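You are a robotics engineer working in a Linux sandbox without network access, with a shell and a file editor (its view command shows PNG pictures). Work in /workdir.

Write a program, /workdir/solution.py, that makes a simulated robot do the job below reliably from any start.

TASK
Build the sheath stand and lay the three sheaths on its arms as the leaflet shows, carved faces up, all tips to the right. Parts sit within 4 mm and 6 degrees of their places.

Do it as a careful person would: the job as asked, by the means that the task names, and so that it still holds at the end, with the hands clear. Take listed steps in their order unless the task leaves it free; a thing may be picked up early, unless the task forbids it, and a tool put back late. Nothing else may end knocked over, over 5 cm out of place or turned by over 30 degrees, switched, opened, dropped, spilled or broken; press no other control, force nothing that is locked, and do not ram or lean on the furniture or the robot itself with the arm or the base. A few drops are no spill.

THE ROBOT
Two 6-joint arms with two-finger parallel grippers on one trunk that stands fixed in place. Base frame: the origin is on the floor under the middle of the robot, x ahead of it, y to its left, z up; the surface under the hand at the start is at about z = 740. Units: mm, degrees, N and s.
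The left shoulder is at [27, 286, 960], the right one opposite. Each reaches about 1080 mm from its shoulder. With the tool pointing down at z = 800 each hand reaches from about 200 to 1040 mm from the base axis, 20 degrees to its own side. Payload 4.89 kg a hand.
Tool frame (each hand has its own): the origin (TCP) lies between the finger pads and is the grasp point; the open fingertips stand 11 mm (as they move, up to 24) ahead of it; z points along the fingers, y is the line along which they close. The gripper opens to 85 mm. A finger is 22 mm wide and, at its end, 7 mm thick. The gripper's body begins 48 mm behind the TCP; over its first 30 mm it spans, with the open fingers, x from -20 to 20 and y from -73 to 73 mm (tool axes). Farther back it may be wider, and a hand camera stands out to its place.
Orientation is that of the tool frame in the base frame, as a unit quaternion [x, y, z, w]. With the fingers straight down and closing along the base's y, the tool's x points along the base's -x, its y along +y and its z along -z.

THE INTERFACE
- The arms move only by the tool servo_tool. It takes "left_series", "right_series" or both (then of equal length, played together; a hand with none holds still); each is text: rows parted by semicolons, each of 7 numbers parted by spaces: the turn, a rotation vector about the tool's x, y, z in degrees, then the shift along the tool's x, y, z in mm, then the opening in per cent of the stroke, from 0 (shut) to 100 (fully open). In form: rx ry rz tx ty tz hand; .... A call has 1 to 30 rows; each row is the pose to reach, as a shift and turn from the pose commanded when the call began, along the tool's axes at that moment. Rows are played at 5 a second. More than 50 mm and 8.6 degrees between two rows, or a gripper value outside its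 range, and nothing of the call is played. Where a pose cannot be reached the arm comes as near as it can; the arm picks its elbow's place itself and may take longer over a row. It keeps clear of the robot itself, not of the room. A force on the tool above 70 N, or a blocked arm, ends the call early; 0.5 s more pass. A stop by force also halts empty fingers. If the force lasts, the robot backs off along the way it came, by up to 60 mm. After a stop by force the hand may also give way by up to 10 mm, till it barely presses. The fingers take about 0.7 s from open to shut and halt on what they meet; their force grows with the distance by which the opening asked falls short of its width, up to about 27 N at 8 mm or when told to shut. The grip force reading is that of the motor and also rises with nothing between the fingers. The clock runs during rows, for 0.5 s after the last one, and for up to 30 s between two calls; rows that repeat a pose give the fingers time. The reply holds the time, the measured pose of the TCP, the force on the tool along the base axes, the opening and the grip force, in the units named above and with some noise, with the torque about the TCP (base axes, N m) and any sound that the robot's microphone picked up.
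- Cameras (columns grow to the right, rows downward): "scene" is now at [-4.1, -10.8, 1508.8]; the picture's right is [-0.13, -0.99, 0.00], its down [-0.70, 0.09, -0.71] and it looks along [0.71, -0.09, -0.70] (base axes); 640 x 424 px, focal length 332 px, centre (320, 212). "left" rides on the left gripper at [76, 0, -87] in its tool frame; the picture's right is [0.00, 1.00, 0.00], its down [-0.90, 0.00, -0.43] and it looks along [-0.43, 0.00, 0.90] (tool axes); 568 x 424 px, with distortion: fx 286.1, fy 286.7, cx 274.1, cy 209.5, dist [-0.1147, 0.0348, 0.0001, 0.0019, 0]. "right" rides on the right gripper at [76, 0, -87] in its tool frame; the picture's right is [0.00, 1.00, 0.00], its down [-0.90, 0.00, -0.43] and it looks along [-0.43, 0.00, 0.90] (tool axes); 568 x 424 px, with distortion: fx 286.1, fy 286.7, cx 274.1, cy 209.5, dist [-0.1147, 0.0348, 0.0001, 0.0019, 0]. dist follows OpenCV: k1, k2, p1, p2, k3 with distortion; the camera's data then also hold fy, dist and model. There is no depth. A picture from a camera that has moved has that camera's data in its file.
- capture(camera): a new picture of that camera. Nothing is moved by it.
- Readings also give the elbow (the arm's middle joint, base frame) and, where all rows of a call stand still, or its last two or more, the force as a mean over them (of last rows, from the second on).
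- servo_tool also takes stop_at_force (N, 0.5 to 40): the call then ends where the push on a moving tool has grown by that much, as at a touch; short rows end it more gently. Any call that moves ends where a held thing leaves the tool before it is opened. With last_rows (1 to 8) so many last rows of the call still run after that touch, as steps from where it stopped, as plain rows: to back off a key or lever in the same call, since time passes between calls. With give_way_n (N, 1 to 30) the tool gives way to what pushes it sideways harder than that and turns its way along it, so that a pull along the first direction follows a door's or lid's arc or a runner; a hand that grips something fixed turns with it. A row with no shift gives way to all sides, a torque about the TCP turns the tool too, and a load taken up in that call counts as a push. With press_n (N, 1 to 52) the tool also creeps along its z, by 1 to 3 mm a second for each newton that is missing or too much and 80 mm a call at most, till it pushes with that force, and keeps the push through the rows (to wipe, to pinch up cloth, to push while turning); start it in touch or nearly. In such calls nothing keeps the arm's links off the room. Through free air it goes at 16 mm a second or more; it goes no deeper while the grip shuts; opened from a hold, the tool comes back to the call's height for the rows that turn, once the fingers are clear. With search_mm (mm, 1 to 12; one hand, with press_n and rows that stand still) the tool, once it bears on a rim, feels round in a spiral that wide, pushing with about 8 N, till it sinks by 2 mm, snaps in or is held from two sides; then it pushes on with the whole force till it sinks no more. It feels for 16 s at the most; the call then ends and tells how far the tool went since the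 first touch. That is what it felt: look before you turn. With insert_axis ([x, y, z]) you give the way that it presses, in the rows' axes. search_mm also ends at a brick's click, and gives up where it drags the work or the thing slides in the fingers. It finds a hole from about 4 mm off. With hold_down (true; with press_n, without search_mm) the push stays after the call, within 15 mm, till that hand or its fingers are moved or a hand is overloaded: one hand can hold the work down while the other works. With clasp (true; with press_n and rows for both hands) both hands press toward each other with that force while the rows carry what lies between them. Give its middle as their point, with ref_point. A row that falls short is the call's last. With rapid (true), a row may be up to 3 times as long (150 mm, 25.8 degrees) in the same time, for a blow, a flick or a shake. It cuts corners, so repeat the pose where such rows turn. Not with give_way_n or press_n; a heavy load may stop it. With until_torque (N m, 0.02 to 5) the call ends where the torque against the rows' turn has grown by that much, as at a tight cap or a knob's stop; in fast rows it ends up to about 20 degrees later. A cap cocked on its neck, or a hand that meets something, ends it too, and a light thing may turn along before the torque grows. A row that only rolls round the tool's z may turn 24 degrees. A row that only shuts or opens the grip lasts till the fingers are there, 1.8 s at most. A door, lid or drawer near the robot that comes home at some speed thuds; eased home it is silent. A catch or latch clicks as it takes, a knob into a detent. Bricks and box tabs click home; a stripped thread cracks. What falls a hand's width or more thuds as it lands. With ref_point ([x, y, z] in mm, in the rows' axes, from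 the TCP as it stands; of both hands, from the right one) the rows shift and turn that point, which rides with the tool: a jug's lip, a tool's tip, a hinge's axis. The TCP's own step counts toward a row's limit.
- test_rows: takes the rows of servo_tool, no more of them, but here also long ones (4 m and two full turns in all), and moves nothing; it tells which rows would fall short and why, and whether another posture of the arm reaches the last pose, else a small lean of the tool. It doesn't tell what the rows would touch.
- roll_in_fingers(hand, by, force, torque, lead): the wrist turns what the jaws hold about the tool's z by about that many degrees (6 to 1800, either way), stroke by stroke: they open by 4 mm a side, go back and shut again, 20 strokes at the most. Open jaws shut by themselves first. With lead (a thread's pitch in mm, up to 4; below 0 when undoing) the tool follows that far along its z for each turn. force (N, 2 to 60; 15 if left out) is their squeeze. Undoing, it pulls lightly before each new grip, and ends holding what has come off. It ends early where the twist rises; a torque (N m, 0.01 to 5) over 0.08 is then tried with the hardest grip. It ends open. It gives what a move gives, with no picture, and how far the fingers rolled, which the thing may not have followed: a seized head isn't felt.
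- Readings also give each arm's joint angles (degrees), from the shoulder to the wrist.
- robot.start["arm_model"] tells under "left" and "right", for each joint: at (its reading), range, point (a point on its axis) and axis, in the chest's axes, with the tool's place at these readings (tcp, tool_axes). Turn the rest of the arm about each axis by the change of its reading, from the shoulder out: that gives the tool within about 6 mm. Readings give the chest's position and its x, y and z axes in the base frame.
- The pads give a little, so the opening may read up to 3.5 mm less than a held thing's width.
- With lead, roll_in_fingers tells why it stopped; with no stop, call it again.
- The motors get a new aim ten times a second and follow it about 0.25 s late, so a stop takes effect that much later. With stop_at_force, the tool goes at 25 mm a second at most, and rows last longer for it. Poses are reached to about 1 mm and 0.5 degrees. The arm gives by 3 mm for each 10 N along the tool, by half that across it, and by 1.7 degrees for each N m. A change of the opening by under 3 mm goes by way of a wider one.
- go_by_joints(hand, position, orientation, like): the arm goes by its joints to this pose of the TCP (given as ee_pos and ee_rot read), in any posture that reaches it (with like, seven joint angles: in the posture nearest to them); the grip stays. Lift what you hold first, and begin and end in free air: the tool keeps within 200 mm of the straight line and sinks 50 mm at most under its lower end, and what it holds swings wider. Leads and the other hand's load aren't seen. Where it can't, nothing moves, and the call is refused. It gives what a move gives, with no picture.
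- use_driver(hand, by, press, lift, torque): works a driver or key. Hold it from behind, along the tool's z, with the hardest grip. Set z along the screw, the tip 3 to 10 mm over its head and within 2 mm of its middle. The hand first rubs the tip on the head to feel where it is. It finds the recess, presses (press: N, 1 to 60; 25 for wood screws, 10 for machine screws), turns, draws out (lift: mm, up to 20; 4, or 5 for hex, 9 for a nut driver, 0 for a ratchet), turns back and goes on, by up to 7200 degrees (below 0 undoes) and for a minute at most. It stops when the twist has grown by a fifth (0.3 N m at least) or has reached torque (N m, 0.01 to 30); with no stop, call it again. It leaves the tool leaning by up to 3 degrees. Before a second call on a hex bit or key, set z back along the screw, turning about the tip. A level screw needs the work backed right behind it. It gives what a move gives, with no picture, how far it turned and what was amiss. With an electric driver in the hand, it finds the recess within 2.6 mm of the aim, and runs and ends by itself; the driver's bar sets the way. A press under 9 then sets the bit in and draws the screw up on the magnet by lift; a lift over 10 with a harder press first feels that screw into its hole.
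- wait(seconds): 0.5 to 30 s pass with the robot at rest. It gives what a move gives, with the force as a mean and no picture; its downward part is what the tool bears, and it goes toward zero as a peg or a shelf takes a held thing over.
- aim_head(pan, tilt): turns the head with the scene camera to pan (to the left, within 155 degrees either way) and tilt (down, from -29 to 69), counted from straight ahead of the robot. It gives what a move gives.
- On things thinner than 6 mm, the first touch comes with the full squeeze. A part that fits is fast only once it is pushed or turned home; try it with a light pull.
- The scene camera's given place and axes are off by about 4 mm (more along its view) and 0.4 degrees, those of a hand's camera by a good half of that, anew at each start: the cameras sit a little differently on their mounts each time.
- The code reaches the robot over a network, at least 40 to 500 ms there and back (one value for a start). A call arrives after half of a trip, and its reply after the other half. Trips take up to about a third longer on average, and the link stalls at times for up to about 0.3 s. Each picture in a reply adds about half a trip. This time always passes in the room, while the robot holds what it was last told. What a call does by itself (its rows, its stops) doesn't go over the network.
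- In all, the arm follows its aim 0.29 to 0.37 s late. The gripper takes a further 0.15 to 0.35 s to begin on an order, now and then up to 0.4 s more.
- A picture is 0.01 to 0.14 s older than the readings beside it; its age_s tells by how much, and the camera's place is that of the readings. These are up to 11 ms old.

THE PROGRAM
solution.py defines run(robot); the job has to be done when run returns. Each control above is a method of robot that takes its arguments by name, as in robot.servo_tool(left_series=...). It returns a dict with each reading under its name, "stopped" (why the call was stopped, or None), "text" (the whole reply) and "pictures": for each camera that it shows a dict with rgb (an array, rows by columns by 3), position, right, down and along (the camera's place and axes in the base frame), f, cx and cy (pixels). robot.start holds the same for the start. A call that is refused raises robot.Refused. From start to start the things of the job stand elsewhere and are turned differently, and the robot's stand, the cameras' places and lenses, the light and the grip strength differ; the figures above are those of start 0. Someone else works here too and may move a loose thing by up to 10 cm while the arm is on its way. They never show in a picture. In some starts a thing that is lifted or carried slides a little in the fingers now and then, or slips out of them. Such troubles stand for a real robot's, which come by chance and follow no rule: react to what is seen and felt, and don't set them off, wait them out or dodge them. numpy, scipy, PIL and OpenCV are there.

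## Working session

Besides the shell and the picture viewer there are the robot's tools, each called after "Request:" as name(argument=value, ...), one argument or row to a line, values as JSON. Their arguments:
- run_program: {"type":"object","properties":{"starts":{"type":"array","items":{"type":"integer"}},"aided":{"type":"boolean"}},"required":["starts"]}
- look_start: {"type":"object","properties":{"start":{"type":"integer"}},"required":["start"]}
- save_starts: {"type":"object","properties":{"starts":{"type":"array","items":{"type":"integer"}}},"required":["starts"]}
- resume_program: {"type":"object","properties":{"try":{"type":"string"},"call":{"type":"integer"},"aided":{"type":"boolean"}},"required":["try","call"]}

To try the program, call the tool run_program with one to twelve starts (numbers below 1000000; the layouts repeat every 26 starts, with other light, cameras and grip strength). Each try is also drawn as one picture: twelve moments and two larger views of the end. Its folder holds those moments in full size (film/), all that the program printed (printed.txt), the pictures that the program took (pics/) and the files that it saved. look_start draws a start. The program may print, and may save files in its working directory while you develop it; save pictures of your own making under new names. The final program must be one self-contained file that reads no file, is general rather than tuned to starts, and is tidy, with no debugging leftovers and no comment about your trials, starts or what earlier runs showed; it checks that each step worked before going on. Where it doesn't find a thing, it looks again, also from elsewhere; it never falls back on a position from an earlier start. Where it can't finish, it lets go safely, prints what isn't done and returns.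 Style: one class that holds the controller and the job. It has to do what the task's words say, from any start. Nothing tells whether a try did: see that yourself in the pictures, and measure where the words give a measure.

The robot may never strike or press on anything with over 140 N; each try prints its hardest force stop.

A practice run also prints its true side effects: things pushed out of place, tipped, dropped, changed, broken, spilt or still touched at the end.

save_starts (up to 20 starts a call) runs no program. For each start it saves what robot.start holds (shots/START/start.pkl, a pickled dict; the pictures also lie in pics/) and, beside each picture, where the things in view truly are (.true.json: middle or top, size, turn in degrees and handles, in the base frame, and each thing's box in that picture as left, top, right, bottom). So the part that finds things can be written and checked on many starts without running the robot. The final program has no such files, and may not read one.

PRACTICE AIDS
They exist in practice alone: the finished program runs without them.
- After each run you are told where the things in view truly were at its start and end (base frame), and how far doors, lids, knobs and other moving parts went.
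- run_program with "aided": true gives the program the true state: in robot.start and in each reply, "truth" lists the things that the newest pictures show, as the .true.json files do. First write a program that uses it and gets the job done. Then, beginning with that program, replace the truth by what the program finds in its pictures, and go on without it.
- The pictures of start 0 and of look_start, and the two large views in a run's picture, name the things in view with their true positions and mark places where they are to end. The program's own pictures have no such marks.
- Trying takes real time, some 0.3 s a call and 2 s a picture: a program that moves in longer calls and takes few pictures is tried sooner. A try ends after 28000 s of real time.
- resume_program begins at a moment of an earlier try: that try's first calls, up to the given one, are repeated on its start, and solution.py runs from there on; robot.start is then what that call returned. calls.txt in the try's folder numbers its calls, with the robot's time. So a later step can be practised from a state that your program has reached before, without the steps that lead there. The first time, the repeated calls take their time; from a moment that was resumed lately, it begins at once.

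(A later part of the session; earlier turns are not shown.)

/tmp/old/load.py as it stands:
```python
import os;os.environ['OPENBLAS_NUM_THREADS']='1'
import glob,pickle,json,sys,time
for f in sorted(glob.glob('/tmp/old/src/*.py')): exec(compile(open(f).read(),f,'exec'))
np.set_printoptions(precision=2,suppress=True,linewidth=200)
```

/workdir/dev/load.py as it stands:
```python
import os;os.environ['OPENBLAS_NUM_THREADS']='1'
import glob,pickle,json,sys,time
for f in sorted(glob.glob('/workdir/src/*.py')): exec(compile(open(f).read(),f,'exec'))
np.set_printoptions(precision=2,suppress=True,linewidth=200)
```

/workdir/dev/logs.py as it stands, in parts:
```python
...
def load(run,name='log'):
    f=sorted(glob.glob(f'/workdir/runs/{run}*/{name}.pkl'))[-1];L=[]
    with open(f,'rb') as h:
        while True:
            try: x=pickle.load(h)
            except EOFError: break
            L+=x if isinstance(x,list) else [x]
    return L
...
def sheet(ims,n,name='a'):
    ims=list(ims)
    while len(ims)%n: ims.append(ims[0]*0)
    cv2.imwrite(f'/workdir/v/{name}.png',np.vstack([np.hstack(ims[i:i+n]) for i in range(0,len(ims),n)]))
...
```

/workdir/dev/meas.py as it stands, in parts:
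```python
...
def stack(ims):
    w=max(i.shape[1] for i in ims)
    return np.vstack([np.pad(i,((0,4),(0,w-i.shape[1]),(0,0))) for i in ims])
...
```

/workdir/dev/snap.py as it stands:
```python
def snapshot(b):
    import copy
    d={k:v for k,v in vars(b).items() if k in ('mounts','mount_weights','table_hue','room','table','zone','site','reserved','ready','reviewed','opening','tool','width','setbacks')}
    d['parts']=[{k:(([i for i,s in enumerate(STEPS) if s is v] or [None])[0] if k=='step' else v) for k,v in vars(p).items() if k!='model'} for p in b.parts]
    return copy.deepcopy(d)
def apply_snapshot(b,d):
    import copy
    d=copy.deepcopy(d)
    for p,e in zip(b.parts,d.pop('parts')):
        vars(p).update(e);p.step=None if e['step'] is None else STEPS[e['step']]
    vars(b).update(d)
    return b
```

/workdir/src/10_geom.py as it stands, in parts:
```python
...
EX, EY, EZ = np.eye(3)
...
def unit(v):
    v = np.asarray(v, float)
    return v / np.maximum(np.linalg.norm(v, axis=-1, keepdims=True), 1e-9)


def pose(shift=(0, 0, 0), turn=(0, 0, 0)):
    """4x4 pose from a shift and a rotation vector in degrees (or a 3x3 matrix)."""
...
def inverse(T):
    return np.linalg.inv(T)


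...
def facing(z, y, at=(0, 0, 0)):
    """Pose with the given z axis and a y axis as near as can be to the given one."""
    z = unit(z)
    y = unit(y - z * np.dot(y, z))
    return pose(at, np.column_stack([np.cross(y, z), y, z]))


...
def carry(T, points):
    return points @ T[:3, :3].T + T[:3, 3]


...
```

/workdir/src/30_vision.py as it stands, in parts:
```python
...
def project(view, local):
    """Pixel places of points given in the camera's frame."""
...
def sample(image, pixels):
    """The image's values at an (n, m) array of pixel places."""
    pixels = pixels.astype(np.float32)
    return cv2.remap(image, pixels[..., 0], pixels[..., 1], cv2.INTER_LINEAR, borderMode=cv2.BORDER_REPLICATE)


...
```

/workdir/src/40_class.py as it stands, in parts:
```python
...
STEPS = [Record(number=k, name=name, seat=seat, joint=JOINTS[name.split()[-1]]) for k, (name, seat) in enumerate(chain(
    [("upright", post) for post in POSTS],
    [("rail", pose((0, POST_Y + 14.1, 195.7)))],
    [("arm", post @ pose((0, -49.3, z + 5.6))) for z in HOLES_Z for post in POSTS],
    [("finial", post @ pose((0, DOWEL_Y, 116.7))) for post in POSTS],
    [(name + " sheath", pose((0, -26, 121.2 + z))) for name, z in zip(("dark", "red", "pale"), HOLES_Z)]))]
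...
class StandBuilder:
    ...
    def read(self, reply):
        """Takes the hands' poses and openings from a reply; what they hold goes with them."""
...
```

Request:
run_program(
  starts=[206,207,208,209,210,211,212,213,214,215,216,217],
)

```text
start 206: the program ran to its end; ended at 859 s after 421 calls; force stops 0; side effects: none; picture: runs/031_start206/film.png
truly, at the start (base frame, mm): stand base middle [842.0, 79.0, 754.0], turned -83.0 degrees; stand upright middle [717.0, 326.0, 750.0], turned 94.0 degrees; brass finial middle [959.0, 208.0, 755.0], turned 58.0 degrees; stand arm middle [669.0, 242.0, 751.0], turned -42.0 degrees; stand arm middle [676.0, 153.0, 751.0], turned -95.0 degrees; stand arm middle [680.0, 122.0, 751.0], turned -88.0 degrees; stand upright middle [745.0, 405.0, 750.0], turned 82.0 degrees; brass finial middle [880.0, 269.0, 755.0], turned -65.0 degrees; stand arm middle [657.0, 73.0, 751.0], turned -97.0 degrees; stand arm middle [666.0, 17.0, 751.0], turned -98.0 degrees; stand arm middle [654.0, -27.0, 751.0], turned -88.0 degrees; stand rail middle [890.0, 550.0, 753.0], turned 7.0 degrees; dark finished sheath middle [741.0, -390.0, 750.0], turned 143.0 degrees; red finished sheath middle [746.0, -121.0, 750.0], turned -177.0 degrees; pale finished sheath middle [893.0, -233.0, 750.0], turned 173.0 degrees
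truly, at the end (base frame, mm): stand base middle [843.0, 79.0, 754.0], turned -83.0 degrees; stand upright middle [861.0, 157.0, 861.0], turned -83.0 degrees; brass finial middle [869.0, 6.0, 978.0], turned 62.0 degrees; stand arm middle [812.0, 150.0, 818.0], turned -83.0 degrees; stand arm middle [813.0, 150.0, 928.0], turned -82.0 degrees; stand arm middle [831.0, 2.0, 928.0], turned -83.0 degrees; stand upright middle [880.0, 8.0, 861.0], turned -83.0 degrees; brass finial middle [850.0, 155.0, 978.0], turned -55.0 degrees; stand arm middle [832.0, 2.0, 873.0], turned -83.0 degrees; stand arm middle [813.0, 151.0, 873.0], turned -83.0 degrees; stand arm middle [832.0, 2.0, 818.0], turned -83.0 degrees; stand rail middle [884.0, 85.0, 950.0], turned -83.0 degrees; dark finished sheath middle [818.0, 75.0, 829.0], turned -83.0 degrees; red finished sheath middle [817.0, 75.0, 884.0], turned -83.0 degrees; pale finished sheath middle [817.0, 75.0, 939.0], turned -83.0 degrees
Setback: the fingers did not get round the upright
The stand is built and the sheaths lie on it.

start 207: the program ran to its end; ended at 1033 s after 463 calls; force stops 0; side effects: none; picture: runs/031_start207/film.png
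truly, at the start (base frame, mm): stand base middle [891.0, 63.0, 754.0], turned -90.0 degrees; stand upright middle [837.0, 253.0, 750.0], turned 95.0 degrees; brass finial middle [1009.0, 50.0, 755.0], turned 105.0 degrees; stand arm middle [713.0, 172.0, 751.0], turned 110.0 degrees; stand arm middle [704.0, 121.0, 751.0], turned -94.0 degrees; stand arm middle [697.0, 68.0, 751.0], turned -93.0 degrees; stand upright middle [816.0, 358.0, 750.0], turned 85.0 degrees; brass finial middle [1001.0, 182.0, 755.0], turned 54.0 degrees; stand arm middle [741.0, 21.0, 751.0], turned -110.0 degrees; stand arm middle [701.0, -40.0, 751.0], turned -102.0 degrees; stand arm middle [690.0, -82.0, 751.0], turned 88.0 degrees; stand rail middle [1056.0, 412.0, 753.0], turned -20.0 degrees; dark finished sheath middle [871.0, -435.0, 750.0], turned -77.0 degrees; red finished sheath middle [883.0, -108.0, 750.0], turned -177.0 degrees; pale finished sheath middle [797.0, -212.0, 750.0], turned 174.0 degrees
truly, at the end (base frame, mm): stand base middle [892.0, 63.0, 754.0], turned -90.0 degrees; stand upright middle [919.0, 138.0, 861.0], turned -90.0 degrees; brass finial middle [907.0, 138.0, 978.0], turned 104.0 degrees; stand arm middle [871.0, 138.0, 928.0], turned -90.0 degrees; stand arm middle [872.0, -12.0, 873.0], turned -90.0 degrees; stand arm middle [872.0, -12.0, 818.0], turned -91.0 degrees; stand upright middle [920.0, -12.0, 861.0], turned -90.0 degrees; brass finial middle [908.0, -12.0, 978.0], turned 72.0 degrees; stand arm middle [871.0, 138.0, 873.0], turned -90.0 degrees; stand arm middle [871.0, 138.0, 818.0], turned -90.0 degrees; stand arm middle [872.0, -11.0, 928.0], turned -91.0 degrees; stand rail middle [934.0, 63.0, 950.0], turned -90.0 degrees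; dark finished sheath middle [866.0, 63.0, 829.0], turned -90.0 degrees; red finished sheath middle [867.0, 63.0, 884.0], turned -89.0 degrees; pale finished sheath middle [865.0, 64.0, 939.0], turned -90.0 degrees
Setback: the finial slipped out of the fingers
Setback: the upright slipped out of the fingers
The stand is built and the sheaths lie on it.

start 208: the program ran to its end; ended at 975 s after 547 calls; force stops 0; side effects: none; picture: runs/031_start208/film.png
truly, at the start (base frame, mm): stand base middle [908.0, -78.0, 754.0], turned -174.0 degrees; stand upright middle [742.0, 124.0, 750.0], turned 98.0 degrees; brass finial middle [935.0, 62.0, 755.0], turned -99.0 degrees; stand arm middle [641.0, 38.0, 751.0], turned 104.0 degrees; stand arm middle [669.0, -41.0, 751.0], turned -102.0 degrees; stand arm middle [697.0, -104.0, 751.0], turned -92.0 degrees; stand upright middle [759.0, 205.0, 750.0], turned 79.0 degrees; brass finial middle [809.0, 48.0, 755.0], turned -145.0 degrees; stand arm middle [608.0, -156.0, 751.0], turned -1.0 degrees; stand arm middle [701.0, -175.0, 751.0], turned -115.0 degrees; stand arm middle [825.0, -209.0, 751.0], turned 94.0 degrees; stand rail middle [878.0, 278.0, 753.0], turned -179.0 degrees; dark finished sheath middle [869.0, -587.0, 750.0], turned -124.0 degrees; red finished sheath middle [790.0, -324.0, 750.0], turned 173.0 degrees; pale finished sheath middle [780.0, -400.0, 750.0], turned -180.0 degrees
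truly, at the end (base frame, mm): stand base middle [908.0, -123.0, 754.0], turned -90.0 degrees; stand upright middle [936.0, -48.0, 861.0], turned -90.0 degrees; brass finial middle [924.0, -198.0, 977.0], turned -76.0 degrees; stand arm middle [887.0, -49.0, 928.0], turned -89.0 degrees; stand arm middle [885.0, -198.0, 818.0], turned -89.0 degrees; stand arm middle [888.0, -197.0, 873.0], turned -91.0 degrees; stand upright middle [936.0, -198.0, 861.0], turned -90.0 degrees; brass finial middle [923.0, -48.0, 978.0], turned -134.0 degrees; stand arm middle [886.0, -48.0, 818.0], turned -90.0 degrees; stand arm middle [887.0, -48.0, 873.0], turned -89.0 degrees; stand arm middle [888.0, -198.0, 928.0], turned -89.0 degrees; stand rail middle [950.0, -123.0, 950.0], turned 90.0 degrees; dark finished sheath middle [881.0, -123.0, 828.0], turned -89.0 degrees; red finished sheath middle [883.0, -123.0, 884.0], turned -89.0 degrees; pale finished sheath middle [881.0, -123.0, 939.0], turned -90.0 degrees
Setback: the arm is not where it was
Setback: the pale sheath slipped out of the fingers
The stand is built and the sheaths lie on it.

start 209: the program ran to its end; ended at 893 s after 436 calls; force stops 0; side effects: none; picture: runs/031_start209/film.png
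truly, at the start (base frame, mm): stand base middle [988.0, -81.0, 754.0], turned -71.0 degrees; stand upright middle [824.0, 121.0, 750.0], turned 103.0 degrees; brass finial middle [961.0, 274.0, 755.0], turned 60.0 degrees; stand arm middle [789.0, 17.0, 751.0], turned 145.0 degrees; stand arm middle [795.0, -56.0, 751.0], turned -96.0 degrees; stand arm middle [707.0, -64.0, 751.0], turned 6.0 degrees; stand upright middle [845.0, 205.0, 750.0], turned 82.0 degrees; brass finial middle [1093.0, 303.0, 755.0], turned -48.0 degrees; stand arm middle [794.0, -205.0, 751.0], turned -77.0 degrees; stand arm middle [789.0, -130.0, 751.0], turned -151.0 degrees; stand arm middle [749.0, -257.0, 751.0], turned -99.0 degrees; stand rail middle [859.0, 356.0, 753.0], turned -59.0 degrees; dark finished sheath middle [949.0, -505.0, 750.0], turned -170.0 degrees; red finished sheath middle [845.0, -325.0, 750.0], turned -174.0 degrees; pale finished sheath middle [861.0, -406.0, 750.0], turned 176.0 degrees
truly, at the end (base frame, mm): stand base middle [922.0, -99.0, 754.0], turned -79.0 degrees; stand upright middle [935.0, -20.0, 861.0], turned -79.0 degrees; brass finial middle [924.0, -22.0, 978.0], turned 55.0 degrees; stand arm middle [917.0, -176.0, 928.0], turned -78.0 degrees; stand arm middle [887.0, -30.0, 928.0], turned -78.0 degrees; stand arm middle [916.0, -176.0, 818.0], turned -80.0 degrees; stand upright middle [964.0, -167.0, 861.0], turned -79.0 degrees; brass finial middle [952.0, -169.0, 978.0], turned -45.0 degrees; stand arm middle [887.0, -29.0, 818.0], turned -79.0 degrees; stand arm middle [917.0, -176.0, 873.0], turned -80.0 degrees; stand arm middle [887.0, -29.0, 873.0], turned -79.0 degrees; stand rail middle [963.0, -90.0, 950.0], turned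 -79.0 degrees; dark finished sheath middle [897.0, -104.0, 829.0], turned -77.0 degrees; red finished sheath middle [897.0, -103.0, 884.0], turned -79.0 degrees; pale finished sheath middle [897.0, -102.0, 939.0], turned -79.0 degrees
Setback: the finial had to be laid down for another grip
The stand is built and the sheaths lie on it.

start 210: the program ran to its end; ended at 758 s after 377 calls; force stops 0; side effects: none; picture: runs/031_start210/film.png
truly, at the start (base frame, mm): stand base middle [896.0, -27.0, 754.0], turned -93.0 degrees; stand upright middle [739.0, 219.0, 750.0], turned 97.0 degrees; brass finial middle [1004.0, 246.0, 755.0], turned 167.0 degrees; stand arm middle [646.0, 144.0, 751.0], turned -73.0 degrees; stand arm middle [760.0, 131.0, 751.0], turned -100.0 degrees; stand arm middle [759.0, 74.0, 751.0], turned -105.0 degrees; stand upright middle [755.0, 344.0, 750.0], turned 100.0 degrees; brass finial middle [940.0, 220.0, 755.0], turned 13.0 degrees; stand arm middle [712.0, 9.0, 751.0], turned -69.0 degrees; stand arm middle [745.0, -85.0, 751.0], turned -79.0 degrees; stand arm middle [720.0, -156.0, 751.0], turned 63.0 degrees; stand rail middle [720.0, 494.0, 753.0], turned -37.0 degrees; dark finished sheath middle [951.0, -389.0, 750.0], turned -3.0 degrees; red finished sheath middle [761.0, -226.0, 750.0], turned -176.0 degrees; pale finished sheath middle [855.0, -316.0, 750.0], turned 180.0 degrees
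truly, at the end (base frame, mm): stand base middle [896.0, -27.0, 754.0], turned -93.0 degrees; stand upright middle [929.0, 47.0, 861.0], turned -93.0 degrees; brass finial middle [908.0, -102.0, 977.0], turned 158.0 degrees; stand arm middle [881.0, 49.0, 818.0], turned -93.0 degrees; stand arm middle [881.0, 49.0, 928.0], turned -93.0 degrees; stand arm middle [872.0, -100.0, 873.0], turned -94.0 degrees; stand upright middle [920.0, -103.0, 861.0], turned -93.0 degrees; brass finial middle [917.0, 48.0, 978.0], turned 18.0 degrees; stand arm middle [881.0, 50.0, 873.0], turned -94.0 degrees; stand arm middle [871.0, -100.0, 818.0], turned -94.0 degrees; stand arm middle [872.0, -101.0, 928.0], turned -93.0 degrees; stand rail middle [938.0, -29.0, 950.0], turned 86.0 degrees; dark finished sheath middle [871.0, -25.0, 829.0], turned -93.0 degrees; red finished sheath middle [871.0, -25.0, 884.0], turned -93.0 degrees; pale finished sheath middle [871.0, -24.0, 939.0], turned -94.0 degrees
The stand is built and the sheaths lie on it.

start 211: the program ran to its end; ended at 848 s after 438 calls; force stops 0; side effects: none; picture: runs/031_start211/film.png
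truly, at the start (base frame, mm): stand base middle [948.0, 76.0, 754.0], turned -99.0 degrees; stand upright middle [798.0, 278.0, 750.0], turned 97.0 degrees; brass finial middle [949.0, 280.0, 755.0], turned 29.0 degrees; stand arm middle [788.0, 176.0, 751.0], turned 30.0 degrees; stand arm middle [646.0, 112.0, 751.0], turned 173.0 degrees; stand arm middle [756.0, 102.0, 751.0], turned -87.0 degrees; stand upright middle [764.0, 363.0, 750.0], turned 80.0 degrees; brass finial middle [819.0, 50.0, 755.0], turned 14.0 degrees; stand arm middle [676.0, 9.0, 751.0], turned -157.0 degrees; stand arm middle [860.0, -98.0, 751.0], turned -98.0 degrees; stand arm middle [758.0, -71.0, 751.0], turned 80.0 degrees; stand rail middle [801.0, 508.0, 753.0], turned 164.0 degrees; dark finished sheath middle [816.0, -432.0, 750.0], turned -78.0 degrees; red finished sheath middle [862.0, -166.0, 750.0], turned 178.0 degrees; pale finished sheath middle [795.0, -242.0, 750.0], turned 180.0 degrees
truly, at the end (base frame, mm): stand base middle [920.0, 60.0, 754.0], turned -80.0 degrees; stand upright middle [936.0, 139.0, 861.0], turned -81.0 degrees; brass finial middle [949.0, -12.0, 977.0], turned -36.0 degrees; stand arm middle [913.0, -18.0, 928.0], turned -80.0 degrees; stand arm middle [888.0, 131.0, 818.0], turned -81.0 degrees; stand arm middle [913.0, -18.0, 818.0], turned -80.0 degrees; stand upright middle [960.0, -10.0, 861.0], turned -80.0 degrees; brass finial middle [924.0, 137.0, 977.0], turned 26.0 degrees; stand arm middle [888.0, 131.0, 873.0], turned -81.0 degrees; stand arm middle [913.0, -18.0, 873.0], turned -80.0 degrees; stand arm middle [888.0, 131.0, 928.0], turned -81.0 degrees; stand rail middle [962.0, 67.0, 950.0], turned 100.0 degrees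; dark finished sheath middle [896.0, 56.0, 829.0], turned -81.0 degrees; red finished sheath middle [896.0, 56.0, 884.0], turned -79.0 degrees; pale finished sheath middle [896.0, 56.0, 939.0], turned -80.0 degrees
The stand is built and the sheaths lie on it.

start 212: the program ran to its end; ended at 820 s after 423 calls; force stops 0; side effects: none; picture: runs/031_start212/film.png
truly, at the start (base frame, mm): stand base middle [905.0, -100.0, 754.0], turned -90.0 degrees; stand upright middle [793.0, 119.0, 750.0], turned 92.0 degrees; brass finial middle [1032.0, 182.0, 755.0], turned -61.0 degrees; stand arm middle [712.0, 35.0, 751.0], turned 120.0 degrees; stand arm middle [706.0, -30.0, 751.0], turned -109.0 degrees; stand arm middle [795.0, -91.0, 751.0], turned 5.0 degrees; stand upright middle [810.0, 209.0, 750.0], turned 81.0 degrees; stand arm middle [702.0, -90.0, 751.0], turned 101.0 degrees; stand arm middle [741.0, -177.0, 751.0], turned -66.0 degrees; stand arm middle [764.0, -245.0, 751.0], turned -120.0 degrees; stand rail middle [757.0, 320.0, 753.0], turned -178.0 degrees; dark finished sheath middle [943.0, -572.0, 750.0], turned -150.0 degrees; red finished sheath middle [813.0, -335.0, 750.0], turned 179.0 degrees; pale finished sheath middle [930.0, -410.0, 750.0], turned 178.0 degrees
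truly, at the end (base frame, mm): stand base middle [905.0, -100.0, 754.0], turned -90.0 degrees; stand upright middle [934.0, -25.0, 861.0], turned -90.0 degrees; brass finial middle [921.0, -175.0, 978.0], turned -66.0 degrees; stand arm middle [885.0, -24.0, 928.0], turned -91.0 degrees; stand arm middle [885.0, -25.0, 873.0], turned -89.0 degrees; stand arm middle [885.0, -174.0, 873.0], turned -91.0 degrees; stand upright middle [933.0, -175.0, 861.0], turned -91.0 degrees; brass finial middle [922.0, -25.0, 978.0], turned 74.0 degrees; stand arm middle [884.0, -175.0, 928.0], turned -90.0 degrees; stand arm middle [884.0, -174.0, 818.0], turned -91.0 degrees; stand arm middle [885.0, -24.0, 818.0], turned -90.0 degrees; stand rail middle [947.0, -100.0, 950.0], turned 90.0 degrees; dark finished sheath middle [880.0, -101.0, 829.0], turned -89.0 degrees; red finished sheath middle [880.0, -100.0, 884.0], turned -90.0 degrees; pale finished sheath middle [879.0, -100.0, 939.0], turned -91.0 degrees
The stand is built and the sheaths lie on it.

start 213: the program ran to its end; ended at 902 s after 533 calls; force stops 0; side effects: none; picture: runs/031_start213/film.png
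truly, at the start (base frame, mm): stand base middle [865.0, 119.0, 754.0], turned -104.0 degrees; stand upright middle [806.0, 311.0, 750.0], turned 94.0 degrees; brass finial middle [1004.0, 466.0, 755.0], turned 78.0 degrees; stand arm middle [657.0, 220.0, 751.0], turned -87.0 degrees; stand arm middle [707.0, 155.0, 751.0], turned -89.0 degrees; stand arm middle [668.0, 128.0, 751.0], turned -91.0 degrees; stand upright middle [734.0, 391.0, 750.0], turned 81.0 degrees; brass finial middle [999.0, 359.0, 755.0], turned -11.0 degrees; stand arm middle [689.0, 74.0, 751.0], turned -86.0 degrees; stand arm middle [649.0, 38.0, 751.0], turned -89.0 degrees; stand arm middle [704.0, -27.0, 751.0], turned -124.0 degrees; stand rail middle [733.0, 504.0, 753.0], turned 31.0 degrees; dark finished sheath middle [786.0, -345.0, 750.0], turned -155.0 degrees; red finished sheath middle [740.0, -111.0, 750.0], turned 177.0 degrees; pale finished sheath middle [733.0, -206.0, 750.0], turned -171.0 degrees
truly, at the end (base frame, mm): stand base middle [866.0, 119.0, 754.0], turned -104.0 degrees; stand upright middle [911.0, 185.0, 861.0], turned -104.0 degrees; brass finial middle [864.0, 42.0, 978.0], turned 77.0 degrees; stand arm middle [824.0, 50.0, 818.0], turned -103.0 degrees; stand arm middle [828.0, 50.0, 928.0], turned -103.0 degrees; stand arm middle [863.0, 197.0, 928.0], turned -104.0 degrees; stand upright middle [875.0, 39.0, 861.0], turned -103.0 degrees; brass finial middle [899.0, 188.0, 978.0], turned -28.0 degrees; stand arm middle [828.0, 50.0, 873.0], turned -103.0 degrees; stand arm middle [863.0, 197.0, 873.0], turned -103.0 degrees; stand arm middle [862.0, 197.0, 818.0], turned -103.0 degrees; stand rail middle [906.0, 109.0, 950.0], turned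 76.0 degrees; dark finished sheath middle [839.0, 125.0, 828.0], turned -104.0 degrees; red finished sheath middle [841.0, 124.0, 884.0], turned -104.0 degrees; pale finished sheath middle [838.0, 124.0, 939.0], turned -104.0 degrees
Setback: the arm does not go in
Setback: the fingers did not close on the finial
The stand is built and the sheaths lie on it.

start 214: the program ran to its end; ended at 950 s after 497 calls; force stops 0; side effects: none; picture: runs/031_start214/film.png
truly, at the start (base frame, mm): stand base middle [1006.0, 106.0, 754.0], turned 84.0 degrees; stand upright middle [829.0, 301.0, 750.0], turned 95.0 degrees; brass finial middle [652.0, 256.0, 755.0], turned 63.0 degrees; stand arm middle [830.0, 121.0, 751.0], turned -123.0 degrees; stand arm middle [714.0, 159.0, 751.0], turned -90.0 degrees; stand arm middle [843.0, 226.0, 751.0], turned -80.0 degrees; stand upright middle [871.0, 427.0, 750.0], turned 81.0 degrees; brass finial middle [1107.0, 405.0, 755.0], turned -154.0 degrees; stand arm middle [709.0, 92.0, 751.0], turned -88.0 degrees; stand arm middle [693.0, 59.0, 751.0], turned -83.0 degrees; stand arm middle [802.0, 18.0, 751.0], turned -114.0 degrees; stand rail middle [833.0, 576.0, 753.0], turned -14.0 degrees; dark finished sheath middle [863.0, -357.0, 750.0], turned -174.0 degrees; red finished sheath middle [861.0, -97.0, 750.0], turned 9.0 degrees; pale finished sheath middle [831.0, -237.0, 750.0], turned -161.0 degrees
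truly, at the end (base frame, mm): stand base middle [895.0, -1.0, 754.0], turned -88.0 degrees; stand upright middle [919.0, 75.0, 861.0], turned -87.0 degrees; brass finial middle [908.0, 75.0, 978.0], turned 49.0 degrees; stand arm middle [870.0, 73.0, 873.0], turned -87.0 degrees; stand arm middle [877.0, -77.0, 818.0], turned -88.0 degrees; stand arm middle [871.0, 72.0, 818.0], turned -87.0 degrees; stand upright middle [925.0, -75.0, 861.0], turned -88.0 degrees; brass finial middle [913.0, -75.0, 978.0], turned -143.0 degrees; stand arm middle [871.0, 73.0, 928.0], turned -87.0 degrees; stand arm middle [877.0, -77.0, 873.0], turned -88.0 degrees; stand arm middle [877.0, -77.0, 928.0], turned -88.0 degrees; stand rail middle [936.0, 1.0, 950.0], turned -88.0 degrees; dark finished sheath middle [868.0, -3.0, 829.0], turned -87.0 degrees; red finished sheath middle [868.0, -3.0, 884.0], turned -88.0 degrees; pale finished sheath middle [868.0, -1.0, 939.0], turned -87.0 degrees
The stand is built and the sheaths lie on it.

start 215: the program ran to its end; ended at 873 s after 444 calls; force stops 0; side effects: none; picture: runs/031_start215/film.png
truly, at the start (base frame, mm): stand base middle [893.0, 19.0, 754.0], turned 171.0 degrees; stand upright middle [711.0, 330.0, 750.0], turned 97.0 degrees; brass finial middle [1009.0, 402.0, 755.0], turned -162.0 degrees; stand arm middle [775.0, 177.0, 751.0], turned 3.0 degrees; stand arm middle [661.0, 183.0, 751.0], turned -92.0 degrees; stand arm middle [740.0, 246.0, 751.0], turned -93.0 degrees; stand upright middle [790.0, 411.0, 750.0], turned 84.0 degrees; brass finial middle [874.0, 314.0, 755.0], turned 10.0 degrees; stand arm middle [664.0, 109.0, 751.0], turned -131.0 degrees; stand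 arm middle [693.0, 31.0, 751.0], turned -93.0 degrees; stand arm middle [663.0, -60.0, 751.0], turned 144.0 degrees; stand rail middle [778.0, 572.0, 753.0], turned -137.0 degrees; dark finished sheath middle [762.0, -322.0, 750.0], turned -24.0 degrees; red finished sheath middle [874.0, -124.0, 750.0], turned -179.0 degrees; pale finished sheath middle [810.0, -202.0, 750.0], turned -180.0 degrees
truly, at the end (base frame, mm): stand base middle [892.0, 80.0, 754.0], turned -91.0 degrees; stand upright middle [920.0, 154.0, 861.0], turned -91.0 degrees; brass finial middle [907.0, 4.0, 977.0], turned -171.0 degrees; stand arm middle [870.0, 4.0, 928.0], turned -90.0 degrees; stand arm middle [870.0, 5.0, 873.0], turned -91.0 degrees; stand arm middle [872.0, 155.0, 818.0], turned -91.0 degrees; stand upright middle [919.0, 4.0, 861.0], turned -91.0 degrees; brass finial middle [909.0, 155.0, 978.0], turned 14.0 degrees; stand arm middle [872.0, 155.0, 873.0], turned -91.0 degrees; stand arm middle [870.0, 5.0, 818.0], turned -91.0 degrees; stand arm middle [872.0, 156.0, 928.0], turned -91.0 degrees; stand rail middle [934.0, 79.0, 950.0], turned 89.0 degrees; dark finished sheath middle [867.0, 80.0, 829.0], turned -90.0 degrees; red finished sheath middle [866.0, 81.0, 884.0], turned -90.0 degrees; pale finished sheath middle [865.0, 81.0, 939.0], turned -91.0 degrees
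Setback: the upright slipped out of the fingers
Setback: the pale sheath slipped out of the fingers
The stand is built and the sheaths lie on it.

start 216: the program ran to its end; ended at 813 s after 462 calls; force stops 0; side effects: none; picture: runs/031_start216/film.png
truly, at the start (base frame, mm): stand base middle [897.0, 120.0, 754.0], turned -2.0 degrees; stand upright middle [748.0, 268.0, 750.0], turned 102.0 degrees; brass finial middle [1048.0, 325.0, 755.0], turned -82.0 degrees; stand arm middle [665.0, 189.0, 751.0], turned -86.0 degrees; stand arm middle [651.0, 109.0, 751.0], turned -83.0 degrees; stand arm middle [701.0, 78.0, 751.0], turned -92.0 degrees; stand upright middle [741.0, 389.0, 750.0], turned 84.0 degrees; brass finial middle [979.0, 254.0, 755.0], turned -101.0 degrees; stand arm middle [653.0, 21.0, 751.0], turned -79.0 degrees; stand arm middle [787.0, -45.0, 751.0], turned -103.0 degrees; stand arm middle [681.0, -49.0, 751.0], turned -116.0 degrees; stand rail middle [709.0, 491.0, 753.0], turned -11.0 degrees; dark finished sheath middle [865.0, -430.0, 750.0], turned -120.0 degrees; red finished sheath middle [762.0, -113.0, 750.0], turned -1.0 degrees; pale finished sheath middle [875.0, -213.0, 750.0], turned 168.0 degrees
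truly, at the end (base frame, mm): stand base middle [859.0, 80.0, 754.0], turned -89.0 degrees; stand upright middle [887.0, 155.0, 861.0], turned -90.0 degrees; brass finial middle [876.0, 5.0, 978.0], turned -79.0 degrees; stand arm middle [840.0, 5.0, 818.0], turned -90.0 degrees; stand arm middle [839.0, 5.0, 928.0], turned -90.0 degrees; stand arm middle [838.0, 155.0, 928.0], turned -90.0 degrees; stand upright middle [888.0, 5.0, 861.0], turned -90.0 degrees; brass finial middle [875.0, 155.0, 978.0], turned -102.0 degrees; stand arm middle [839.0, 5.0, 873.0], turned -90.0 degrees; stand arm middle [838.0, 155.0, 873.0], turned -90.0 degrees; stand arm middle [838.0, 155.0, 818.0], turned -90.0 degrees; stand rail middle [901.0, 81.0, 950.0], turned -90.0 degrees; dark finished sheath middle [834.0, 80.0, 829.0], turned -90.0 degrees; red finished sheath middle [834.0, 80.0, 884.0], turned -90.0 degrees; pale finished sheath middle [834.0, 81.0, 939.0], turned -90.0 degrees
The stand is built and the sheaths lie on it.

start 217: the program ran to its end; ended at 940 s after 509 calls; force stops 0; side effects: none; picture: runs/031_start217/film.png
truly, at the start (base frame, mm): stand base middle [919.0, -8.0, 754.0], turned 119.0 degrees; stand upright middle [738.0, 213.0, 750.0], turned 109.0 degrees; brass finial middle [895.0, 184.0, 755.0], turned -163.0 degrees; stand arm middle [689.0, 137.0, 751.0], turned -83.0 degrees; stand arm middle [693.0, 78.0, 751.0], turned -112.0 degrees; stand arm middle [707.0, 24.0, 751.0], turned -104.0 degrees; stand upright middle [745.0, 305.0, 750.0], turned 82.0 degrees; brass finial middle [911.0, 255.0, 755.0], turned 163.0 degrees; stand arm middle [732.0, -24.0, 751.0], turned -101.0 degrees; stand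 arm middle [662.0, -66.0, 751.0], turned -80.0 degrees; stand arm middle [660.0, -130.0, 751.0], turned -85.0 degrees; stand rail middle [773.0, 410.0, 753.0], turned -154.0 degrees; dark finished sheath middle [897.0, -415.0, 750.0], turned 10.0 degrees; red finished sheath middle [822.0, -211.0, 750.0], turned 3.0 degrees; pale finished sheath middle [829.0, -299.0, 750.0], turned -171.0 degrees
truly, at the end (base frame, mm): stand base middle [844.0, 41.0, 754.0], turned -90.0 degrees; stand upright middle [872.0, 116.0, 861.0], turned -90.0 degrees; brass finial middle [860.0, -35.0, 978.0], turned 52.0 degrees; stand arm middle [823.0, -35.0, 818.0], turned -89.0 degrees; stand arm middle [824.0, 116.0, 928.0], turned -90.0 degrees; stand arm middle [824.0, 116.0, 818.0], turned -90.0 degrees; stand upright middle [872.0, -34.0, 861.0], turned -90.0 degrees; brass finial middle [860.0, 115.0, 978.0], turned 164.0 degrees; stand arm middle [824.0, 115.0, 873.0], turned -89.0 degrees; stand arm middle [823.0, -35.0, 873.0], turned -90.0 degrees; stand arm middle [823.0, -35.0, 928.0], turned -90.0 degrees; stand rail middle [886.0, 41.0, 950.0], turned 90.0 degrees; dark finished sheath middle [819.0, 41.0, 829.0], turned -90.0 degrees; red finished sheath middle [818.0, 40.0, 884.0], turned -90.0 degrees; pale finished sheath middle [818.0, 41.0, 939.0], turned -90.0 degrees
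Setback: the finial slipped out of the fingers
The stand is built and the sheaths lie on it.
```

```bash
cd /workdir; ls runs/031_start213 runs/031_start213/film; cat dev/ends.py; ls dev
```

```text
runs/031_start213:
calls.txt
film
film.png
pics
printed.txt
solution.py

runs/031_start213/film:
00_0s.png
01_55s.png
02_98s.png
03_125s.png
04_159s.png
05_226s.png
06_281s.png
07_388s.png
08_484s.png
09_602s.png
10_835s.png
11_902s.png
"""python3 dev/ends.py RUN... : true end errors (aided runs), from the truth beside the last pictures"""
exec(open('/workdir/dev/logs.py').read())
for d in sorted(sum([glob.glob(f'/workdir/runs/{r}_*') for r in sys.argv[1:]],[])):
    L=load(d.split('/')[-1]);T=[t for e in L[-2:] for t in e['truth'] or []]
    B=[t for t in T if t['name']=='stand base']
    if not B: print(d,'no truth');continue
    base=pose(B[0]['centre'],EZ*B[0]['yaw']);out=[]
    for s in STEPS:
        c=[t for t in T if s.name.split()[0] in t['name'].split()]
        if not c: out.append('   ?   ');continue
        P=np.array([carry(inverse(base),np.array(t['centre'],float))-s.seat[:3,3] for t in c]);k=np.linalg.norm(P,axis=1).argmin()
        n=np.linalg.norm(P[k]);out.append('X' if n>30 else f"{n:.1f}/{c[k]['tilt']:.0f}"+(str(P[k].round(1)) if n>2.8 else ''))
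    print(d.split('/')[-1],' '.join(out))
awk.py
base_eval.py
cal.py
cmp.py
col.py
dbg.py
det.py
dims.py
dropmock.py
dropper.py
e1.py
e2.py
e3.py
e4.py
ed.py
ends.py
fitdims.py
holds.py
kin.py
kit0.py
lib0.py
load.py
logs.py
m1.py
meas.py
mock.py
plan.py
rails.py
resurvey.py
runmock.py
sheet.py
site.py
sites.py
slid_eval.py
slips.py
snap.py
solution_031.py
src_029
src_old
sum.py
t.py
x1.py
```

```bash
cd /workdir; export OPENBLAS_NUM_THREADS=1; mkdir -p dev/truth; cat > dev/truth/031.txt <<'E'
206 B 843 79 754 -83;U 861 157 861 -83;F 869 6 978 0;A 812 150 818 -83;A 813 150 928 -82;A 831 2 928 -83;U 880 8 861 -83;F 850 155 978 0;A 832 2 873 -83;A 813 151 873 -83;A 832 2 818 -83;R 884 85 950 -83;d 818 75 829 -83;r 817 75 884 -83;p 817 75 939 -83
207 B 892 63 754 -90;U 919 138 861 -90;F 907 138 978 0;A 871 138 928 -90;A 872 -12 873 -90;A 872 -12 818 -91;U 920 -12 861 -90;F 908 -12 978 0;A 871 138 873 -90;A 871 138 818 -90;A 872 -11 928 -91;R 934 63 950 -90;d 866 63 829 -90;r 867 63 884 -89;p 865 64 939 -90
208 B 908 -123 754 -90;U 936 -48 861 -90;F 924 -198 977 0;A 887 -49 928 -89;A 885 -198 818 -89;A 888 -197 873 -91;U 936 -198 861 -90;F 923 -48 978 0;A 886 -48 818 -90;A 887 -48 873 -89;A 888 -198 928 -89;R 950 -123 950 90;d 881 -123 828 -89;r 883 -123 884 -89;p 881 -123 939 -90
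209 B 922 -99 754 -79;U 935 -20 861 -79;F 924 -22 978 0;A 917 -176 928 -78;A 887 -30 928 -78;A 916 -176 818 -80;U 964 -167 861 -79;F 952 -169 978 0;A 887 -29 818 -79;A 917 -176 873 -80;A 887 -29 873 -79;R 963 -90 950 -79;d 897 -104 829 -77;r 897 -103 884 -79;p 897 -102 939 -79
210 B 896 -27 754 -93;U 929 47 861 -93;F 908 -102 977 0;A 881 49 818 -93;A 881 49 928 -93;A 872 -100 873 -94;U 920 -103 861 -93;F 917 48 978 0;A 881 50 873 -94;A 871 -100 818 -94;A 872 -101 928 -93;R 938 -29 950 86;d 871 -25 829 -93;r 871 -25 884 -93;p 871 -24 939 -94
211 B 920 60 754 -80;U 936 139 861 -81;F 949 -12 977 0;A 913 -18 928 -80;A 888 131 818 -81;A 913 -18 818 -80;U 960 -10 861 -80;F 924 137 977 0;A 888 131 873 -81;A 913 -18 873 -80;A 888 131 928 -81;R 962 67 950 100;d 896 56 829 -81;r 896 56 884 -79;p 896 56 939 -80
212 B 905 -100 754 -90;U 934 -25 861 -90;F 921 -175 978 0;A 885 -24 928 -91;A 885 -25 873 -89;A 885 -174 873 -91;U 933 -175 861 -91;F 922 -25 978 0;A 884 -175 928 -90;A 884 -174 818 -91;A 885 -24 818 -90;R 947 -100 950 90;d 880 -101 829 -89;r 880 -100 884 -90;p 879 -100 939 -91
213 B 866 119 754 -104;U 911 185 861 -104;F 864 42 978 0;A 824 50 818 -103;A 828 50 928 -103;A 863 197 928 -104;U 875 39 861 -103;F 899 188 978 0;A 828 50 873 -103;A 863 197 873 -103;A 862 197 818 -103;R 906 109 950 76;d 839 125 828 -104;r 841 124 884 -104;p 838 124 939 -104
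214 B 895 -1 754 -88;U 919 75 861 -87;F 908 75 978 0;A 870 73 873 -87;A 877 -77 818 -88;A 871 72 818 -87;U 925 -75 861 -88;F 913 -75 978 0;A 871 73 928 -87;A 877 -77 873 -88;A 877 -77 928 -88;R 936 1 950 -88;d 868 -3 829 -87;r 868 -3 884 -88;p 868 -1 939 -87
215 B 892 80 754 -91;U 920 154 861 -91;F 907 4 977 0;A 870 4 928 -90;A 870 5 873 -91;A 872 155 818 -91;U 919 4 861 -91;F 909 155 978 0;A 872 155 873 -91;A 870 5 818 -91;A 872 156 928 -91;R 934 79 950 89;d 867 80 829 -90;r 866 81 884 -90;p 865 81 939 -91
216 B 859 80 754 -89;U 887 155 861 -90;F 876 5 978 0;A 840 5 818 -90;A 839 5 928 -90;A 838 155 928 -90;U 888 5 861 -90;F 875 155 978 0;A 839 5 873 -90;A 838 155 873 -90;A 838 155 818 -90;R 901 81 950 -90;d 834 80 829 -90;r 834 80 884 -90;p 834 81 939 -90
217 B 844 41 754 -90;U 872 116 861 -90;F 860 -35 978 0;A 823 -35 818 -89;A 824 116 928 -90;A 824 116 818 -90;U 872 -34 861 -90;F 860 115 978 0;A 824 115 873 -89;A 823 -35 873 -90;A 823 -35 928 -90;R 886 41 950 90;d 819 41 829 -90;r 818 40 884 -90;p 818 41 939 -90
E
cat > dev/judge.py <<'E'
exec(open('/workdir/dev/load.py').read())
N=dict(U='upright',F='finial',A='arm',R='rail',d='dark sheath',r='red sheath',p='pale sheath')
for line in open(sys.argv[1]):
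    k,rest=line.split(' ',1);T=[(x.split()[0],np.array(x.split()[1:4],float),float(x.split()[4])) for x in rest.split(';')]
    U=sorted([t[1] for t in T if t[0]=='U'],key=lambda p:-p[1]);d=U[1]-U[0];yaw=np.degrees(np.arctan2(d[1],d[0]));yaw=np.clip(yaw,T[0][2]-.5,T[0][2]+.5)
    base=pose(T[0][1],EZ*yaw);out=[];worst=0
    for s in STEPS:
        c=[t for t in T[1:] if N[t[0]]==s.name];P=np.array([carry(inverse(base),t[1])-s.seat[:3,3] for t in c]);j=np.linalg.norm(P,axis=1).argmin();n=np.linalg.norm(P[j])
        a=0 if s.name=='finial' else (c[j][2]-T[0][2]+90)%180-90 if s.name=='rail' else (c[j][2]-T[0][2]+180)%360-180
        worst=max(worst,abs(a));out.append(f'{n:.1f}'+(str(P[j].round(1)) if n>3 else ''))
    print(k,' '.join(out),'| turn',worst)
E
python3 dev/judge.py dev/truth/031.txt
python3 - <<'E'
import cv2,glob,numpy as np
im=cv2.imread('/workdir/runs/031_start213/film.png');print(im.shape)
E
```

```text
206 0.3 0.3 1.1 1.8 1.7 1.7 1.7 1.9 1.6 0.8 0.9 1.3 1.1 1.1 | turn 1.0
207 0.5 0.5 0.4 1.8 1.8 1.8 1.8 1.8 2.1 0.6 0.6 0.8 1.3 1.7 | turn 1.0
208 0.0 0.0 0.3 1.7 2.3 1.6 2.3 1.9 2.1 1.0 0.7 1.0 1.3 1.3 | turn 1.0
209 0.0 0.2 1.0 1.7 1.8 1.7 2.2 1.7 2.2 0.9 0.6 0.9 1.4 2.2 | turn 2.0
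210 1.0 0.8 0.6 2.4 1.9 2.5 2.4 2.4 2.4 1.3 1.2 1.3 1.3 1.9 | turn 1.0
211 0.9 0.6 0.6 2.2 2.3 2.2 2.3 2.2 2.3 1.0 1.3 1.9 1.9 1.9 | turn 1.0
212 0.5 0.5 0.4 2.0 2.0 1.8 2.6 2.0 1.8 0.6 0.6 1.7 1.3 0.8 | turn 1.0
213 0.2 0.5 0.9 2.0 3.9[ 2.  -3.  -1.6] 1.6 2.1 1.6 2.1 0.6 0.6 1.8 1.5 3.1[ 1.8 -2.4  0.8] | turn 1.0
214 1.0 1.0 1.2 2.0 1.6 1.8 1.6 1.6 1.6 0.5 1.1 1.6 1.6 1.7 | turn 1.0
215 1.0 0.8 0.7 1.7 1.6 1.7 1.6 1.9 2.0 0.5 1.2 1.3 1.1 1.5 | turn 1.0
216 0.7 0.4 0.7 1.9 2.3 1.9 1.7 1.9 1.7 0.7 0.5 1.3 1.3 1.8 | turn 1.0
217 0.0 0.0 0.3 2.1 1.9 2.3 1.9 2.1 1.9 1.0 1.0 1.3 1.3 0.8 | turn 1.0
(1000, 1280, 3)
```

View /workdir/runs/031_start213/film.png

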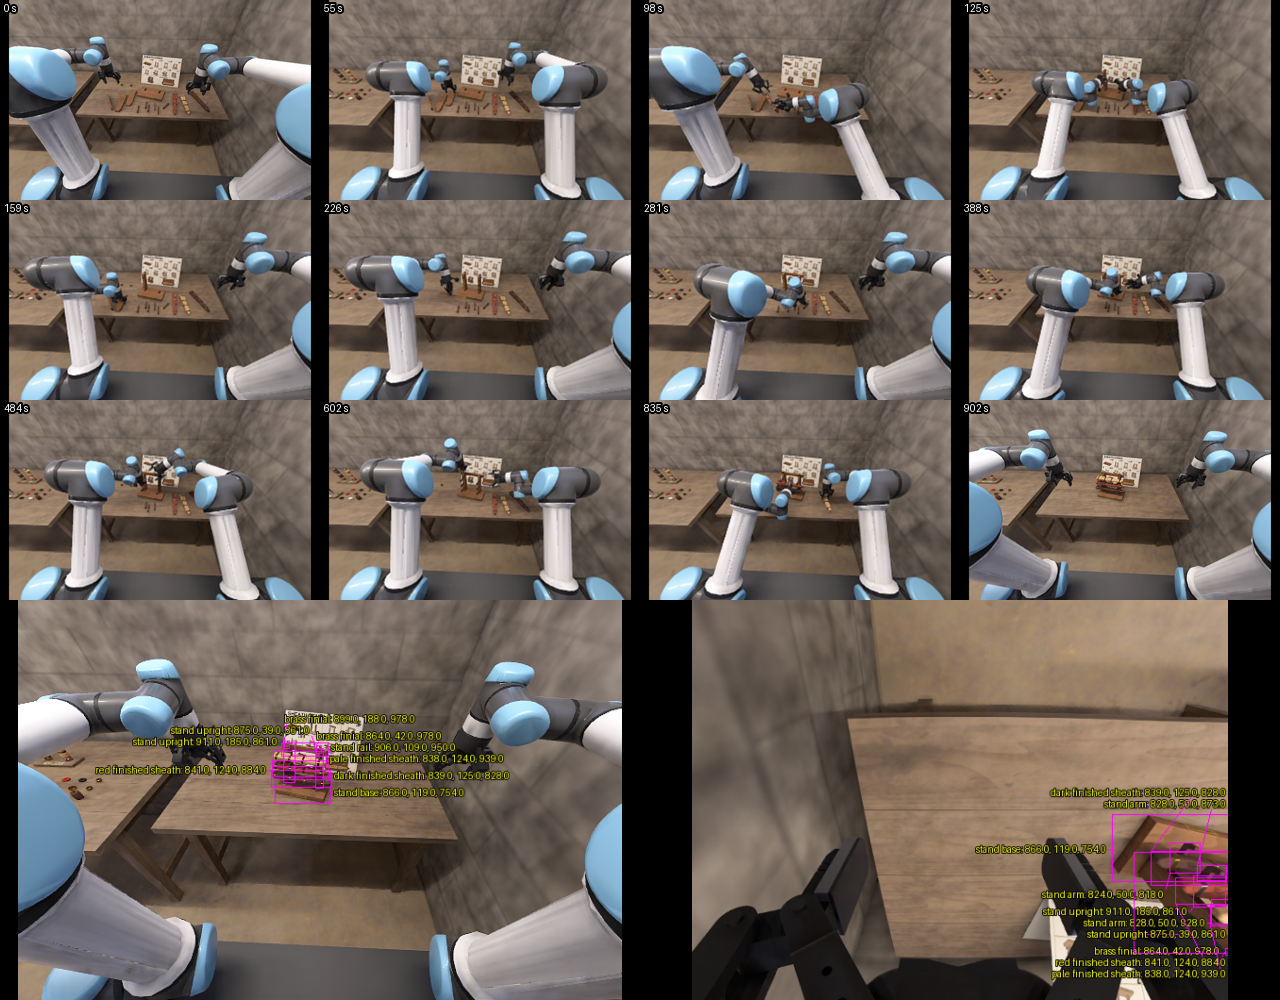

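```bash
cd /workdir; export OPENBLAS_NUM_THREADS=1; ls runs/031_start213/pics | tail -6; cat runs/031_start213/pics/$(ls runs/031_start213/pics | grep json | tail -1); cat > dev/faces.py <<'E'
"""python3 dev/faces.py RUN truthfile : front views of the sheaths, rectified from the last pictures"""
exec(open('/workdir/dev/logs.py').read())
from PIL import Image
ims=[]
for line in open(sys.argv[2]):
    k=line.split()[0];B=np.array(line.split(';')[0].split()[2:],float);base=pose(B[:3],EZ*B[3])
    row=[]
    for f in sorted(glob.glob(f'/workdir/runs/{sys.argv[1]}_start{k}/pics/*.png'))[-2:]:
        j=json.load(open(f[:-4]+'.json'));rgb=np.array(Image.open(f).convert('RGB'))
        T=pose(j['position'],np.column_stack([j[x] for x in ('right','down','along')]))
        v=Record(fx=j['f'],fy=j.get('fy',j['f']),cx=j['cx'],cy=j['cy'],dist=j['dist'])
        eye=carry(inverse(base),T[:3,3]);mid=np.array([0,-26,130.]);F=base@facing(unit(mid-eye),-EZ,eye)
        u,w=np.meshgrid(np.linspace(-165,165,420),np.linspace(-105,105,268));P=np.stack([u,w,u*0+np.linalg.norm(mid-eye)],-1)
        im=sample(rgb,project(v,carry(inverse(T)@F,P)))[:,:,::-1];im=(255*np.clip(im/np.percentile(im,85),0,1)**.75).astype('u1').copy()
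        cv2.putText(im,k,(4,18),0,.6,(0,0,255),2);row.append(im)
    ims+=row
for n in range(0,len(ims),12): sheet(ims[n:n+12],4,'f%d'%(n//12))
E
python3 dev/faces.py 031 dev/truth/031.txt
```

```text
574_right.json
574_right.png
579_left.json
579_left.png
580_right.json
580_right.png
{"position": [668.7, -72.3, 993.5], "right": [-0.7059, 0.7083, 0.0024], "down": [0.2415, 0.2373, 0.9409], "along": [0.666, 0.6648, -0.3385], "f": 286.1, "cx": 274.1, "cy": 209.5, "fy": 286.7, "dist": [-0.1147, 0.0348, 0.0001, 0.0019, 0], "model": "radial", "age_s": 0.117}
```

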